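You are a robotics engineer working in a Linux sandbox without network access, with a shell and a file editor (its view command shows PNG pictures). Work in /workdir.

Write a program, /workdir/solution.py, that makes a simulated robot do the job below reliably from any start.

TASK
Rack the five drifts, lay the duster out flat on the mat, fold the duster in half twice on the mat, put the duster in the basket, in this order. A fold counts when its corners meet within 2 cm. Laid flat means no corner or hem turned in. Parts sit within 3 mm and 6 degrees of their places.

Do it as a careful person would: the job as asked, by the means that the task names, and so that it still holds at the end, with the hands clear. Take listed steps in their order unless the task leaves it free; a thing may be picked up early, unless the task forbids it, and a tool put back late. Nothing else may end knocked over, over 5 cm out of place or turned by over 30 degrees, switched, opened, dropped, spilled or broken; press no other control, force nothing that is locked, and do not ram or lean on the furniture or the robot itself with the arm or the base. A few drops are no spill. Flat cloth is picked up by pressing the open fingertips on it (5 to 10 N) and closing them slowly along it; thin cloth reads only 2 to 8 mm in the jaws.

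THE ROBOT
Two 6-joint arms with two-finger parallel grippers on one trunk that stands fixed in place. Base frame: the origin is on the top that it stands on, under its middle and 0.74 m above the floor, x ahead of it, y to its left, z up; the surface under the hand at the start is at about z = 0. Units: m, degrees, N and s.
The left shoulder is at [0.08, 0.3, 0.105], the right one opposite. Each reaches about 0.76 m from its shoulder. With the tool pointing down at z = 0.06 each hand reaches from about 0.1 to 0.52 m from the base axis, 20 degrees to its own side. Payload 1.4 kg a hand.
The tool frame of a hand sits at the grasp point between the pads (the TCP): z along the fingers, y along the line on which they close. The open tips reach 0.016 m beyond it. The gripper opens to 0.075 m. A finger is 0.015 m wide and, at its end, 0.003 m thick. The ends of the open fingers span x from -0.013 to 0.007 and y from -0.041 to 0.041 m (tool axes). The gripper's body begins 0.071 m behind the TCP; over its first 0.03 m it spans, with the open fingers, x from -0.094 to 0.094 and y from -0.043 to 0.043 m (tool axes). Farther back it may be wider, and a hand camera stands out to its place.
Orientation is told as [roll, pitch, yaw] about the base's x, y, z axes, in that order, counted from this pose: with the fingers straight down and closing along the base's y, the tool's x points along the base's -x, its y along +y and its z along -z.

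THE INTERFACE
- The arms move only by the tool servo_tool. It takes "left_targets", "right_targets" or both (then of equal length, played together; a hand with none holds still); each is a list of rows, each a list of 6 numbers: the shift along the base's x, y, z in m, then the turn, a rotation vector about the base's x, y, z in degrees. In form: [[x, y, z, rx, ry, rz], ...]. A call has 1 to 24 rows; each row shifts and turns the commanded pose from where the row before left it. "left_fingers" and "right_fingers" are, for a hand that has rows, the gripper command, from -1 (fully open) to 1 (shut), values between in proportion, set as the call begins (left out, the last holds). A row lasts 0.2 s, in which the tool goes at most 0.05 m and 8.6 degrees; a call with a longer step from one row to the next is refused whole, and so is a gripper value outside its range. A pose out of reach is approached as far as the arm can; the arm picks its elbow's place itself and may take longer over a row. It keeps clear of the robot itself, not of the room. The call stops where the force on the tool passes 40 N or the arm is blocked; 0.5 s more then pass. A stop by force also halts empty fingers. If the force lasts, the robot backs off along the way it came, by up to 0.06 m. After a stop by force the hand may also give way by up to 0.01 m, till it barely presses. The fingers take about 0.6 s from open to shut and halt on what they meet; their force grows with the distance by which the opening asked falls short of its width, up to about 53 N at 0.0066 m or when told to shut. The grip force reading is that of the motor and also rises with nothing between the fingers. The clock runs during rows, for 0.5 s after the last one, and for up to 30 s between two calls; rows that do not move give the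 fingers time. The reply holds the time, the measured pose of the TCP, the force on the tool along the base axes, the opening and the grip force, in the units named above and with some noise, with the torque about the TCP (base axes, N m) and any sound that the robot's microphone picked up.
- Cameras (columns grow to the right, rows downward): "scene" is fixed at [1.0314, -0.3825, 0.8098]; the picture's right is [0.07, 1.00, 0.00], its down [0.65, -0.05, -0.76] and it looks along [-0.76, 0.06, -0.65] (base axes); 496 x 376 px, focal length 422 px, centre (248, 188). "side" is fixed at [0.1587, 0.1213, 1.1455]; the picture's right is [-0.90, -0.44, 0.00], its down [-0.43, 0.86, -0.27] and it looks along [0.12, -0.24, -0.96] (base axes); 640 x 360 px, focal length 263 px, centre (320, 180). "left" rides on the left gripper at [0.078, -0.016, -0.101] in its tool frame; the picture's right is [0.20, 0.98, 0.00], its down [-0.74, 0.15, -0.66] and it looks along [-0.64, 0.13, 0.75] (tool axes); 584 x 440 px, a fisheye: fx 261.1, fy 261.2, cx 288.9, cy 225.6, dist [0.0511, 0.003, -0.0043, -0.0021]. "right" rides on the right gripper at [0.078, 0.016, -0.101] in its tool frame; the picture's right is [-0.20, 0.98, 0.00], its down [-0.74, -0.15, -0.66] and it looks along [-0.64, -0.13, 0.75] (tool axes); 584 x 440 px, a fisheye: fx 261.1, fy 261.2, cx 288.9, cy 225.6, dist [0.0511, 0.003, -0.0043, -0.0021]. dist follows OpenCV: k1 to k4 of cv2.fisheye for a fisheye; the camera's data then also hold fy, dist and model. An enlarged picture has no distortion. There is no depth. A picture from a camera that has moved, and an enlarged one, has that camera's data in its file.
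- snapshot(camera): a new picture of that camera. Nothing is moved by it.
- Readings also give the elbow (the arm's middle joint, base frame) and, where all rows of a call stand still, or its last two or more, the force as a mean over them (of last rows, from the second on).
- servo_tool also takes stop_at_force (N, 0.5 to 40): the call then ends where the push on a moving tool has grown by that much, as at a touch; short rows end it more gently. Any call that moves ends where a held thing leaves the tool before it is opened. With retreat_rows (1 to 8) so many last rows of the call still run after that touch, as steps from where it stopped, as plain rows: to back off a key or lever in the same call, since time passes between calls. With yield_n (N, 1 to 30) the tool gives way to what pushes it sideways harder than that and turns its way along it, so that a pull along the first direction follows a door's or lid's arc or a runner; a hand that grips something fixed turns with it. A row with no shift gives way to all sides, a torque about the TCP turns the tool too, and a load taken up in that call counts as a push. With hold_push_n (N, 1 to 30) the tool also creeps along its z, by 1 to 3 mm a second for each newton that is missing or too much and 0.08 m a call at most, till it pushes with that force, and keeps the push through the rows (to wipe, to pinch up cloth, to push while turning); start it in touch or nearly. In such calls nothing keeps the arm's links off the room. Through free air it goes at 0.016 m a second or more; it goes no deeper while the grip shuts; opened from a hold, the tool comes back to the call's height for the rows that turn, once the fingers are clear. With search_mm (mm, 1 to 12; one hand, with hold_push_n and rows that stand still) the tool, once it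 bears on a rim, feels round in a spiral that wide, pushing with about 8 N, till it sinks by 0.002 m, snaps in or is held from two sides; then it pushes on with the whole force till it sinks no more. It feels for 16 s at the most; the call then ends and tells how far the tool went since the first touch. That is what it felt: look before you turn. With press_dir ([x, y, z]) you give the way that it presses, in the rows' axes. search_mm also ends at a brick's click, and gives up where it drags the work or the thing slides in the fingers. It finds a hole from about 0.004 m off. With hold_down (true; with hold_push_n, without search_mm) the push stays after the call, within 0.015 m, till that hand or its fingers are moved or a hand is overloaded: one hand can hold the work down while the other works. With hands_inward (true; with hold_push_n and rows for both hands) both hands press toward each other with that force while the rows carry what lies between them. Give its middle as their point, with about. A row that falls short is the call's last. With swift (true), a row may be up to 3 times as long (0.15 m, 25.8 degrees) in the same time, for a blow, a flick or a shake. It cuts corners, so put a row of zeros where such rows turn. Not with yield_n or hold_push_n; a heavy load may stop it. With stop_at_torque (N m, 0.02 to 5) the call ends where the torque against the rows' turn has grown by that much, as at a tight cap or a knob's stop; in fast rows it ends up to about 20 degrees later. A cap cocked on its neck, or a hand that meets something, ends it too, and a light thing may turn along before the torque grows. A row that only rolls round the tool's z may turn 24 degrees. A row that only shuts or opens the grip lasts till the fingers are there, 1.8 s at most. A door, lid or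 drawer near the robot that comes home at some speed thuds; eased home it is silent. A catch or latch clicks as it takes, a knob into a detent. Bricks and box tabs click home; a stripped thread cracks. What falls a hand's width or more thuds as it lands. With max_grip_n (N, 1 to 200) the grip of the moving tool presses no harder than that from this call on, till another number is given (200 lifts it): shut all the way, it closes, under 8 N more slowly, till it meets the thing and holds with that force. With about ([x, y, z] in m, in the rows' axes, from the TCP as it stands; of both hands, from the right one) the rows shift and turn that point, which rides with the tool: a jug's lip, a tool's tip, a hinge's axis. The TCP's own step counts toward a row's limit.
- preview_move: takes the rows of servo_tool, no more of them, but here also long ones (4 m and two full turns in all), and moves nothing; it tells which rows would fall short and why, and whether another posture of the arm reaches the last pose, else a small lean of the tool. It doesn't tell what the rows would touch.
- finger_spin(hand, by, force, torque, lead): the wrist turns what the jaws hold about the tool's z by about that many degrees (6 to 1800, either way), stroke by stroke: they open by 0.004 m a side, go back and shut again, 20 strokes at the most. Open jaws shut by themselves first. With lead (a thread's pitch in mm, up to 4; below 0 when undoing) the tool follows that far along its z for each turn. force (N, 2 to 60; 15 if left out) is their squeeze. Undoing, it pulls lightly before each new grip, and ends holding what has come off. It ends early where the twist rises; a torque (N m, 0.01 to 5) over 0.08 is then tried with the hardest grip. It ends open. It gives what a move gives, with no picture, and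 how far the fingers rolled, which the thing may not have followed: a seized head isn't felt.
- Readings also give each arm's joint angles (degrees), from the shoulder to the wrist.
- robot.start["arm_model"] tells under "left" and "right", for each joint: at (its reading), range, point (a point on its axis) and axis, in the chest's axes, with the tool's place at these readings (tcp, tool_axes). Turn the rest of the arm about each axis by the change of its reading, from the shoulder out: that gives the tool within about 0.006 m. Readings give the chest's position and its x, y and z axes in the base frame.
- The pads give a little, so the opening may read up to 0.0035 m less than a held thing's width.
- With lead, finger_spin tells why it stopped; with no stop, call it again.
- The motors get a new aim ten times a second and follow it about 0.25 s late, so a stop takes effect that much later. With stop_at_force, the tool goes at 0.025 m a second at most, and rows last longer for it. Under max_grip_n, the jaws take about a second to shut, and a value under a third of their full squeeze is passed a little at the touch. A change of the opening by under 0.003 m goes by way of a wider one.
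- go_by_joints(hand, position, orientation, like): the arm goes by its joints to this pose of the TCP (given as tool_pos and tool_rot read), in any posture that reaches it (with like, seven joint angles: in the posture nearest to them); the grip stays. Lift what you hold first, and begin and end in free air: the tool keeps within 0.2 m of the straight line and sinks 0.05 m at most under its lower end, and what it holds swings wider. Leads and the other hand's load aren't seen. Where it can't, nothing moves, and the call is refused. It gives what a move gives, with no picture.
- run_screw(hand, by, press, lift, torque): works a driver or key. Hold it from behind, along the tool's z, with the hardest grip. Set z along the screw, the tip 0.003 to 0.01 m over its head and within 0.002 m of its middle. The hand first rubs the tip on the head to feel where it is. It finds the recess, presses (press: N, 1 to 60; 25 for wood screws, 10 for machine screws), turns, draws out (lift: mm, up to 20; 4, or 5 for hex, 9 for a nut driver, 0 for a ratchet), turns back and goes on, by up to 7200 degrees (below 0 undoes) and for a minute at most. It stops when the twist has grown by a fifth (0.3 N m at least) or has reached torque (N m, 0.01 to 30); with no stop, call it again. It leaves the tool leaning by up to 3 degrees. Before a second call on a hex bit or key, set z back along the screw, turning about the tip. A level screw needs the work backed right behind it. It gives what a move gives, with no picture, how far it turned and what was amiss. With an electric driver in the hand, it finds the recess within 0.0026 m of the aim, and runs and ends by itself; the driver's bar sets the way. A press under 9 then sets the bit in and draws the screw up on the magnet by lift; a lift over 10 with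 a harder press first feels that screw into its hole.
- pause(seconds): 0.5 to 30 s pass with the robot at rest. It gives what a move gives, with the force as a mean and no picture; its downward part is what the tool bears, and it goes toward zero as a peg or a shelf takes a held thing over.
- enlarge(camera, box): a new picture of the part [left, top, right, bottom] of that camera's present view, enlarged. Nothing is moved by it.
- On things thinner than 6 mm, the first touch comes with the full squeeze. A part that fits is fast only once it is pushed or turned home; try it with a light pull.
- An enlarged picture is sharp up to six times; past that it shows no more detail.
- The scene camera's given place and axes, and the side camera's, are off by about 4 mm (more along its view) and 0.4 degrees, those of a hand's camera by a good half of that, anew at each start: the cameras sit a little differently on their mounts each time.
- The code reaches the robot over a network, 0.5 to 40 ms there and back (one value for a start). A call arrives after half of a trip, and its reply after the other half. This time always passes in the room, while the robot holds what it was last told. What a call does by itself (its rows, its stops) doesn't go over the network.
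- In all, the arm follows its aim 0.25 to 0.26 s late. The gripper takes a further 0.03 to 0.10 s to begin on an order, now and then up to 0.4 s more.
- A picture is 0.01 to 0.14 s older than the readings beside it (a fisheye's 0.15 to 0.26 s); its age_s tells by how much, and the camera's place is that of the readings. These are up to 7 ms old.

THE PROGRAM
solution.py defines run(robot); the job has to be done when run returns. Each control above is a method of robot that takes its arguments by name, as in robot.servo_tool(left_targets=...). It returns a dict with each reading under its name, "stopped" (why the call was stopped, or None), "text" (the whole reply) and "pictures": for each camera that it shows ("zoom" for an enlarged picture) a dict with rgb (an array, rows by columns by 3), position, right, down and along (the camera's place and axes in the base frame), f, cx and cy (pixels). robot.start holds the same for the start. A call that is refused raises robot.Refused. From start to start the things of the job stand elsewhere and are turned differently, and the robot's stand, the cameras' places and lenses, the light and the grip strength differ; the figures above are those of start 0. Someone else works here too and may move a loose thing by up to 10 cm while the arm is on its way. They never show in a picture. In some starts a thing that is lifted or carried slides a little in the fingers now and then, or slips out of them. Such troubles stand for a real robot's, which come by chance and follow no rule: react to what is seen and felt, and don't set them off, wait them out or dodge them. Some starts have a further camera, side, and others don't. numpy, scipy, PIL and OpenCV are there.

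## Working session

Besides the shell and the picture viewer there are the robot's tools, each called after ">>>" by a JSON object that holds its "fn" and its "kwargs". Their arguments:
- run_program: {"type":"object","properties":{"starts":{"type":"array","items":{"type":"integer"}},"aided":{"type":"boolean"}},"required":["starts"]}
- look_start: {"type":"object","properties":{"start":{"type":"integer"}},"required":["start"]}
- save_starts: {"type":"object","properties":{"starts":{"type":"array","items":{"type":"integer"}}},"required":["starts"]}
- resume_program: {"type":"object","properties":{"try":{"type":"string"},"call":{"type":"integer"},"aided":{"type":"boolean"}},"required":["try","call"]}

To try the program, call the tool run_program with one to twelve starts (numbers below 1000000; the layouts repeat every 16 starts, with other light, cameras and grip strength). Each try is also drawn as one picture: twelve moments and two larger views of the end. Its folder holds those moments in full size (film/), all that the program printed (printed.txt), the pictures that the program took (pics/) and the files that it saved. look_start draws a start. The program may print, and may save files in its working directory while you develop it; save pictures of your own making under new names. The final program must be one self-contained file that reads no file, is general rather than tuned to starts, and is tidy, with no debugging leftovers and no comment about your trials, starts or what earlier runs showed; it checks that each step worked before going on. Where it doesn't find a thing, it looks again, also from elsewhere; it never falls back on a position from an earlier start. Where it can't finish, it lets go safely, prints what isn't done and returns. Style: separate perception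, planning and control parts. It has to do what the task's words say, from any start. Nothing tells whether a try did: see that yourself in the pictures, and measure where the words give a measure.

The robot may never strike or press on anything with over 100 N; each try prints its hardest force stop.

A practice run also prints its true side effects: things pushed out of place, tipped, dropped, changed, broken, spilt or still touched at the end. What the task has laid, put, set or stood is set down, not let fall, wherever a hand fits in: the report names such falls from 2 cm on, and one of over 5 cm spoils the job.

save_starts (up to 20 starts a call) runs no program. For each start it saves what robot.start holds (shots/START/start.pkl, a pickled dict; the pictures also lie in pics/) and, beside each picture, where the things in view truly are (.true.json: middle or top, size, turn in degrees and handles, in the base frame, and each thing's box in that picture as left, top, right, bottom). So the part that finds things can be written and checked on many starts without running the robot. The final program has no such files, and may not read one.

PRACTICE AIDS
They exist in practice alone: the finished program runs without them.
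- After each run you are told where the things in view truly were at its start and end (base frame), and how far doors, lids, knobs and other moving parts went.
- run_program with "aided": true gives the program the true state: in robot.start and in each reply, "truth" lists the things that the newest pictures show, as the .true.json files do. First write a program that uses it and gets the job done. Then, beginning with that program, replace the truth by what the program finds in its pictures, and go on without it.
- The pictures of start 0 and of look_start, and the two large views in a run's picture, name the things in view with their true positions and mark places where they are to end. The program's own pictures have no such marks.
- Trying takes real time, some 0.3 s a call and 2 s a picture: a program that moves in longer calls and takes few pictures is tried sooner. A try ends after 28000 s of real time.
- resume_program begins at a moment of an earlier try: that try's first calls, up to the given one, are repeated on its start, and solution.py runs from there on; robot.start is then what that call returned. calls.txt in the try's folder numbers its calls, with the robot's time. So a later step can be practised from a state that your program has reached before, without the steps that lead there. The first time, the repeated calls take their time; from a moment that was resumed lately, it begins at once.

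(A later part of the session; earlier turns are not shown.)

View /workdir/my/m.png

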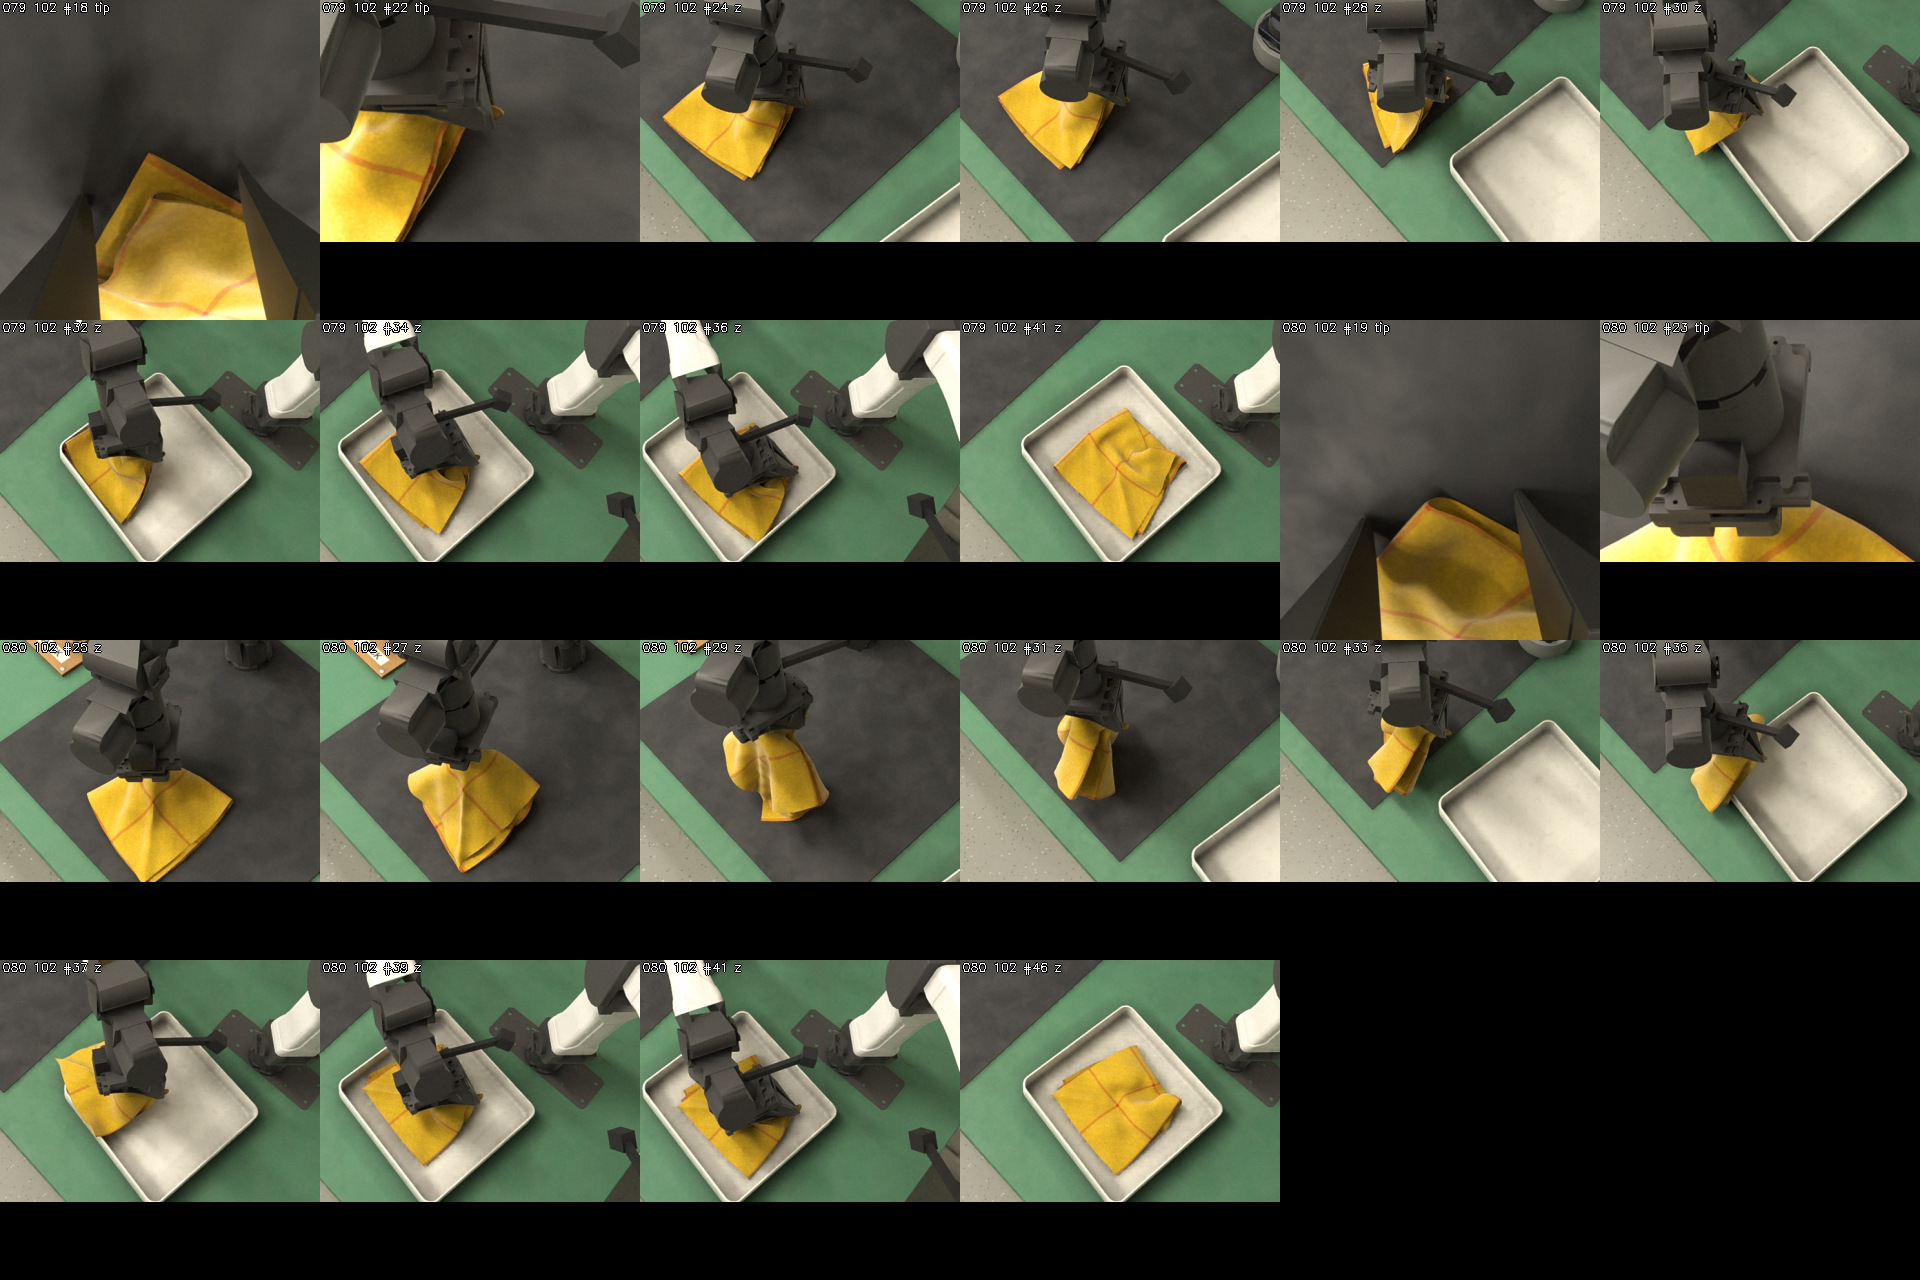

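```bash
cd /workdir; sed -i 's/^    for xy,z,t in VAR\[.first.\]: \(.*\); Z()/    for xy,z,t in VAR["first"]: \1; Z()/' exp/s1.py; ./var s1 "out=225,flip=-180,diag=225,first=[([0.03,0.03],0.12,0),([0.09,0.1],0.22,0),([0.11,0.2],0.27,0)],then=[([-0.06,0],0.27,0),([-0.04,0],0.195,0),([0.02,0],0.15,0),([0.075,0],0.08,0),([0.095,0],0.02,0)]"
```

```text
(no output)
```

>>> {"fn": "resume_program", "kwargs": {"try": "078_start102", "call": 478, "aided": true}}

```text
start 102: the program ran to its end; ended at 661 s after 47 calls; force stops 0; side effects: none; picture: runs/081_start102/film.png
truly, at the start (base frame, m): red bearing drift middle [0.347, -0.655, 0.025], turned -113.0 degrees; purple bearing drift middle [0.392, -0.455, 0.025], turned -76.0 degrees; blue bearing drift middle [0.327, -0.498, 0.025], turned 173.0 degrees; green bearing drift middle [0.408, -0.546, 0.025], turned 87.0 degrees; orange bearing drift middle [0.295, -0.696, 0.025], turned -63.0 degrees; duster middle [0.183, -0.155, 0.027], its own corners [[0.144, -0.205, 0.004], [0.087, -0.149, 0.005], [0.217, -0.168, 0.067], [0.267, -0.205, 0.004]], 19% lying open; mat top [0.22, -0.2, 0.003], turned 90.0 degrees; cloth basket top [0.261, 0.221, 0.004], turned 83.0 degrees; basket middle [0.261, 0.221, 0.02], turned 83.0 degrees; clipboard middle [-0.105, -0.62, 0.009], turned 176.0 degrees
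truly, at the end (base frame, m): red bearing drift middle [0.227, -0.583, 0.033], turned -121.0 degrees; purple bearing drift middle [0.227, -0.535, 0.033], turned -101.0 degrees; blue bearing drift middle [0.227, -0.487, 0.033], turned 163.0 degrees; green bearing drift middle [0.175, -0.563, 0.033], turned 62.0 degrees; orange bearing drift middle [0.175, -0.507, 0.033], turned -43.0 degrees; duster middle [0.255, 0.204, 0.017], its own corners [[0.322, 0.282, 0.005], [0.311, 0.254, 0.005], [0.352, 0.239, 0.01], [0.326, 0.283, 0.007]], 22% lying open; mat top [0.22, -0.2, 0.003], turned 90.0 degrees; cloth basket top [0.261, 0.221, 0.004], turned 83.0 degrees; basket middle [0.261, 0.221, 0.02], turned 83.0 degrees
real 92 cpu 4
```

```bash
cd /workdir && ./var s1 "out=45,flip=0,diag=45,first=[([-0.01,0.04],0.05,15)],then=[([-0.14,-0.12],0.085,55),([-0.07,-0.02],0.085,45),([0.0,0.008],0.075,0),([0.07,0],0.05,0),([0.09,0],0.02,0)]"
```

```text
(no output)
```

>>> {"fn": "resume_program", "kwargs": {"try": "078_start102", "call": 478, "aided": true}}

```text
start 102: the program ran to its end; ended at 652 s after 42 calls; force stops 0; side effects: none; picture: runs/082_start102/film.png
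truly, at the start (base frame, m): red bearing drift middle [0.347, -0.655, 0.025], turned -113.0 degrees; purple bearing drift middle [0.392, -0.455, 0.025], turned -76.0 degrees; blue bearing drift middle [0.327, -0.498, 0.025], turned 173.0 degrees; green bearing drift middle [0.408, -0.546, 0.025], turned 87.0 degrees; orange bearing drift middle [0.295, -0.696, 0.025], turned -63.0 degrees; duster middle [0.183, -0.155, 0.027], its own corners [[0.144, -0.205, 0.004], [0.087, -0.149, 0.005], [0.217, -0.168, 0.067], [0.267, -0.205, 0.004]], 19% lying open; mat top [0.22, -0.2, 0.003], turned 90.0 degrees; cloth basket top [0.261, 0.221, 0.004], turned 83.0 degrees; basket middle [0.261, 0.221, 0.02], turned 83.0 degrees; clipboard middle [-0.105, -0.62, 0.009], turned 176.0 degrees
truly, at the end (base frame, m): red bearing drift middle [0.227, -0.583, 0.033], turned -121.0 degrees; purple bearing drift middle [0.227, -0.535, 0.033], turned -101.0 degrees; blue bearing drift middle [0.227, -0.487, 0.033], turned 163.0 degrees; green bearing drift middle [0.175, -0.563, 0.033], turned 62.0 degrees; orange bearing drift middle [0.175, -0.507, 0.033], turned -43.0 degrees; duster middle [0.273, 0.198, 0.014], its own corners [[0.341, 0.275, 0.016], [0.331, 0.274, 0.005], [0.349, 0.263, 0.032], [0.344, 0.271, 0.016]], 21% lying open; mat top [0.22, -0.2, 0.003], turned 90.0 degrees; cloth basket top [0.26, 0.219, 0.004], turned 82.0 degrees; basket middle [0.26, 0.219, 0.02], turned 82.0 degrees
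real 77 cpu 4
```

```bash
cd /workdir && ./var s1 "out=225,flip=-180,diag=135,first=[([-0.05,0.04],0.03,-20),([-0.07,0.12],0.03,-50),([-0.04,0.21],0.04,-85)],then=[([-0.13,0.11],0.075,-15),([-0.07,0.02],0.075,-25),([0.0,-0.008],0.07,0),([0.07,0],0.05,0),([0.09,0],0.02,0)]"
```

```text
(no output)
```

>>> {"fn": "resume_program", "kwargs": {"try": "078_start102", "call": 478, "aided": true}}

```text
start 102: the program ran to its end; ended at 664 s after 47 calls; force stops 0; side effects: none; picture: runs/083_start102/film.png
truly, at the start (base frame, m): red bearing drift middle [0.347, -0.655, 0.025], turned -113.0 degrees; purple bearing drift middle [0.392, -0.455, 0.025], turned -76.0 degrees; blue bearing drift middle [0.327, -0.498, 0.025], turned 173.0 degrees; green bearing drift middle [0.408, -0.546, 0.025], turned 87.0 degrees; orange bearing drift middle [0.295, -0.696, 0.025], turned -63.0 degrees; duster middle [0.183, -0.155, 0.027], its own corners [[0.144, -0.205, 0.004], [0.087, -0.149, 0.005], [0.217, -0.168, 0.067], [0.267, -0.205, 0.004]], 19% lying open; mat top [0.22, -0.2, 0.003], turned 90.0 degrees; cloth basket top [0.261, 0.221, 0.004], turned 83.0 degrees; basket middle [0.261, 0.221, 0.02], turned 83.0 degrees; clipboard middle [-0.105, -0.62, 0.009], turned 176.0 degrees
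truly, at the end (base frame, m): red bearing drift middle [0.227, -0.583, 0.033], turned -121.0 degrees; purple bearing drift middle [0.227, -0.535, 0.033], turned -101.0 degrees; blue bearing drift middle [0.227, -0.487, 0.033], turned 163.0 degrees; green bearing drift middle [0.175, -0.563, 0.033], turned 62.0 degrees; orange bearing drift middle [0.175, -0.507, 0.033], turned -43.0 degrees; duster middle [0.258, 0.21, 0.013], its own corners [[0.345, 0.15, 0.01], [0.341, 0.154, 0.005], [0.337, 0.143, 0.021], [0.345, 0.148, 0.011]], 18% lying open; mat top [0.22, -0.2, 0.003], turned 90.0 degrees; cloth basket top [0.261, 0.221, 0.004], turned 83.0 degrees; basket middle [0.261, 0.221, 0.02], turned 83.0 degrees
real 117 cpu 4
```

```bash
cd /workdir && X="-e TRUE" ./shown 3 11 175
```

```text
081_start102
[605s #2] {'out': 225, 'flip': -180, 'diag': 225, 'first': [([0.03, 0.03], 0.12, 0), ([0.09, 0.1], 0.22, 0), ([0.11, 0.2], 0.27, 0)], 'then': [([-0.06, 0], 0.27, 0), ([-0
[630s #23]   shut {'right': (0.0042, 53.1)}
[630s #23] GATHER [272.6, -250.4] [272.6, -250.4]
[630s #23]  right [ 0.271 -0.249  0.037] w 0.0042 F [0.9, 0.6, -1.9] g 53.1
[634s #26] gathered [[-2, 3, 7], [2, 0, 4], [5, -5, 12], [-5, 3, 8]] max 13
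[636s #28]  [[-3, 5, 5], [2, 1, 4], [7, -11, 9], [-6, 6, 6]] max 20
[638s #30]  [[-4, 2, 89], [-16, -3, 79], [23, -3, 116], [-3, 5, 94]] max 54
[640s #32]  [[-3, 3, 153], [-18, -1, 142], [22, -7, 180], [-2, 4, 158]] max 55
[644s #34]  [[-8, 10, 143], [-12, -10, 127], [26, -12, 165], [-7, 13, 149]] max 53
[646s #36]  [[-7, 11, 69], [-13, -10, 56], [26, -15, 93], [-6, 14, 75]] max 54
[647s #38]  [[-1, 17, 5], [-8, -3, 5], [11, -34, 17], [-3, 18, 8]] max 55
[649s #40]  [[-1, 21, 5], [-9, -4, 5], [15, -38, 5], [-4, 21, 7]] max 61
[651s #42]  [[-5, 18, 5], [-16, -10, 5], [23, -27, 9], [-3, 19, 7]] max 53
[661s #47] end [[-6, 17, 5], [-17, -11, 5], [24, -26, 10], [-2, 18, 7]] max 53
082_start102
[605s #2] {'out': 45, 'flip': 0, 'diag': 45, 'first': [([-0.01, 0.04], 0.05, 15)], 'then': [([-0.14, -0.12], 0.085, 55), ([-0.07, -0.02], 0.085, 45), ([0.0, 0.008], 0.075
[625s #22]   shut {'right': (0.0042, 54.8)}
[625s #22] GATHER [397.0, -123.0] [399.4, -120.6]
[625s #22]  right [ 0.395 -0.125  0.023] w 0.0042 F [-1.0, -1.4, -2.2] g 54.8
[630s #25] gathered [[1, 1, 31], [-4, -2, 17], [4, 2, 51], [-2, -1, 28]] max 35
[631s #27]  [[1, 1, 63], [-3, -2, 49], [3, 2, 83], [-2, -1, 60]] max 35
[634s #29]  [[1, 2, 89], [-1, -4, 75], [2, 5, 109], [-2, -2, 86]] max 35
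[636s #31]  [[1, 2, 91], [0, -1, 76], [0, -1, 111], [-1, -1, 87]] max 35
[638s #33]  [[1, 0, 79], [-1, 5, 63], [1, -6, 96], [-1, 1, 75]] max 35
[640s #35]  [[1, 0, 43], [1, 7, 29], [-1, -9, 59], [0, 2, 40]] max 34
[641s #37]  [[1, -1, 32], [0, 8, 17], [-1, -10, 48], [-1, 2, 29]] max 36
[643s #38]   txt: right hand out of reach, approached as far as the arm can: row 1 (row 1: the arm can't take that pose from this posture; short by 0.0 m and 4.0 degrees)
[652s #42] end [[0, 4, 16], [-10, 3, 5], [8, -8, 32], [3, 0, 16]] max 34
083_start102
[605s #2] {'out': 225, 'flip': -180, 'diag': 135, 'first': [([-0.05, 0.04], 0.03, -20), ([-0.07, 0.12], 0.03, -50), ([-0.04, 0.21], 0.04, -85)], 'then': [([-0.13, 0.11], 
[630s #23]   shut {'right': (0.004, 54.5)}
[630s #23] GATHER [271.8, -251.2] [273.2, -248.3]
[630s #23]  right [ 0.272 -0.247  0.039] w 0.004 F [0.7, 0.1, -3.0] g 54.5
[634s #26] gathered [[-1, 3, 7], [2, -1, 4], [4, -5, 11], [-4, 3, 8]] max 11
[636s #28]  [[0, 1, 5], [1, -3, 4], [1, -2, 9], [-3, 3, 6]] max 7
[639s #30]  [[2, 1, 4], [1, -4, 4], [-1, -1, 12], [-2, 4, 6]] max 9
[641s #32]  [[1, -2, 4], [-2, -4, 4], [2, 1, 15], [1, 5, 6]] max 12
[643s #34]  [[0, -4, 6], [-5, -3, 4], [2, 2, 18], [4, 4, 8]] max 16
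[645s #36]  [[-1, -4, 5], [-6, -2, 4], [4, 1, 16], [4, 3, 6]] max 16
[646s #38]  [[1, -2, 48], [-2, 6, 37], [-1, -1, 58], [3, -1, 49]] max 22
[649s #40]  [[2, 0, 11], [0, 6, 5], [-4, -4, 21], [2, -1, 12]] max 19
[650s #42]  [[2, 0, 13], [-1, 5, 5], [-4, -4, 24], [2, -1, 14]] max 21
[664s #47] end [[3, 1, 10], [-1, 5, 5], [-5, -6, 21], [3, -1, 11]] max 20
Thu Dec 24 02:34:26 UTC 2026
```

View /workdir/my/m.png

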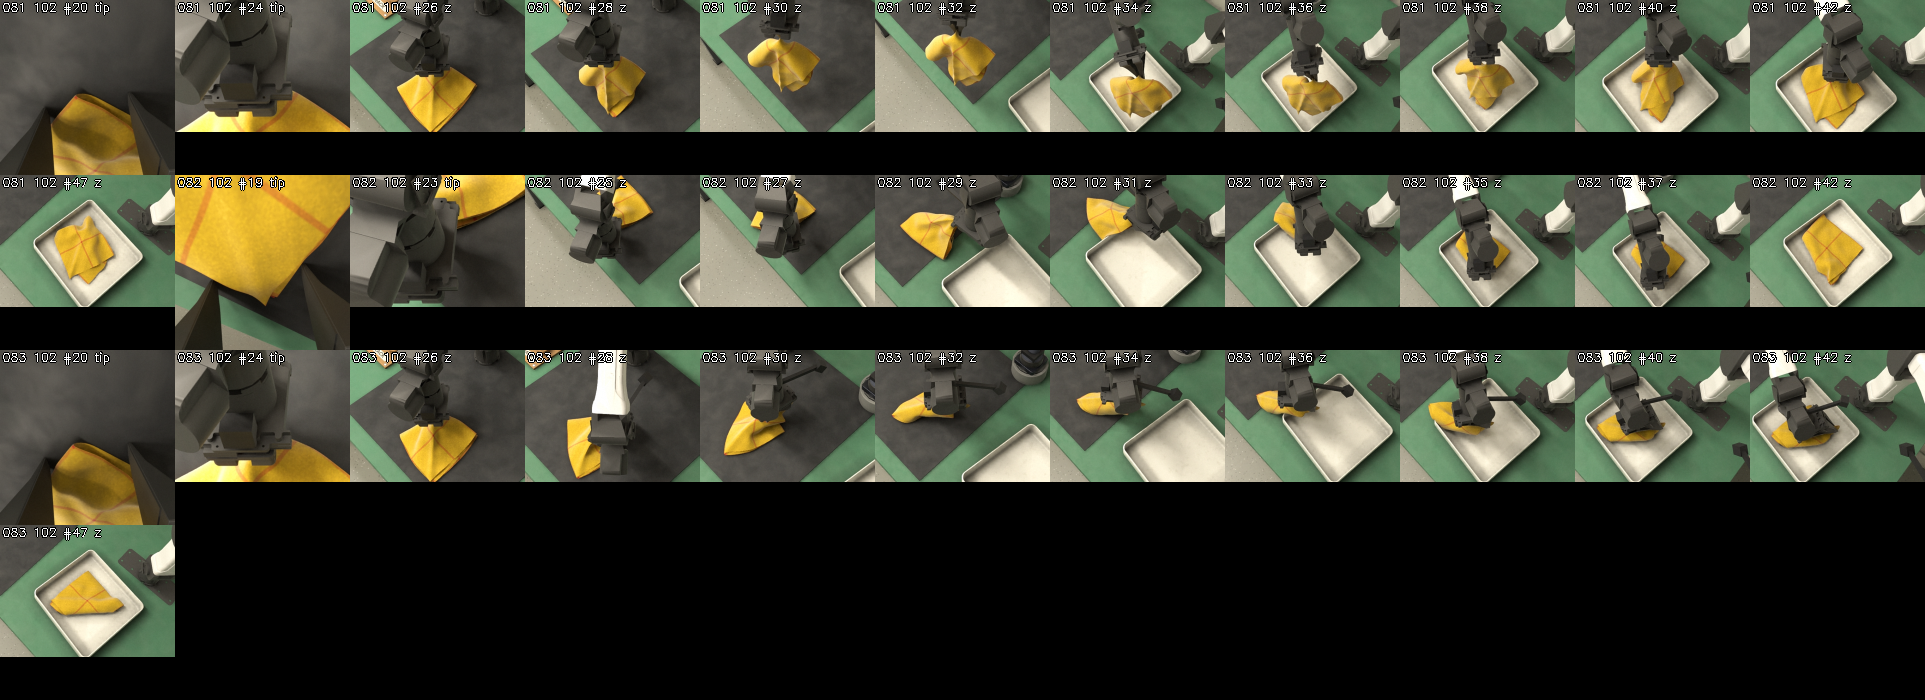

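```bash
cd /workdir && wc -l src/*.py
```

```text
   239 src/10_geometry.py
   154 src/20_views.py
   240 src/30_mat.py
   206 src/40_drifts.py
   202 src/45_duster.py
   136 src/60_paths.py
   105 src/62_drift_plans.py
   297 src/64_cloth_plans.py
   194 src/70_control.py
   162 src/80_racking.py
   250 src/82_duster.py
    21 src/90_run.py
  2206 total
```

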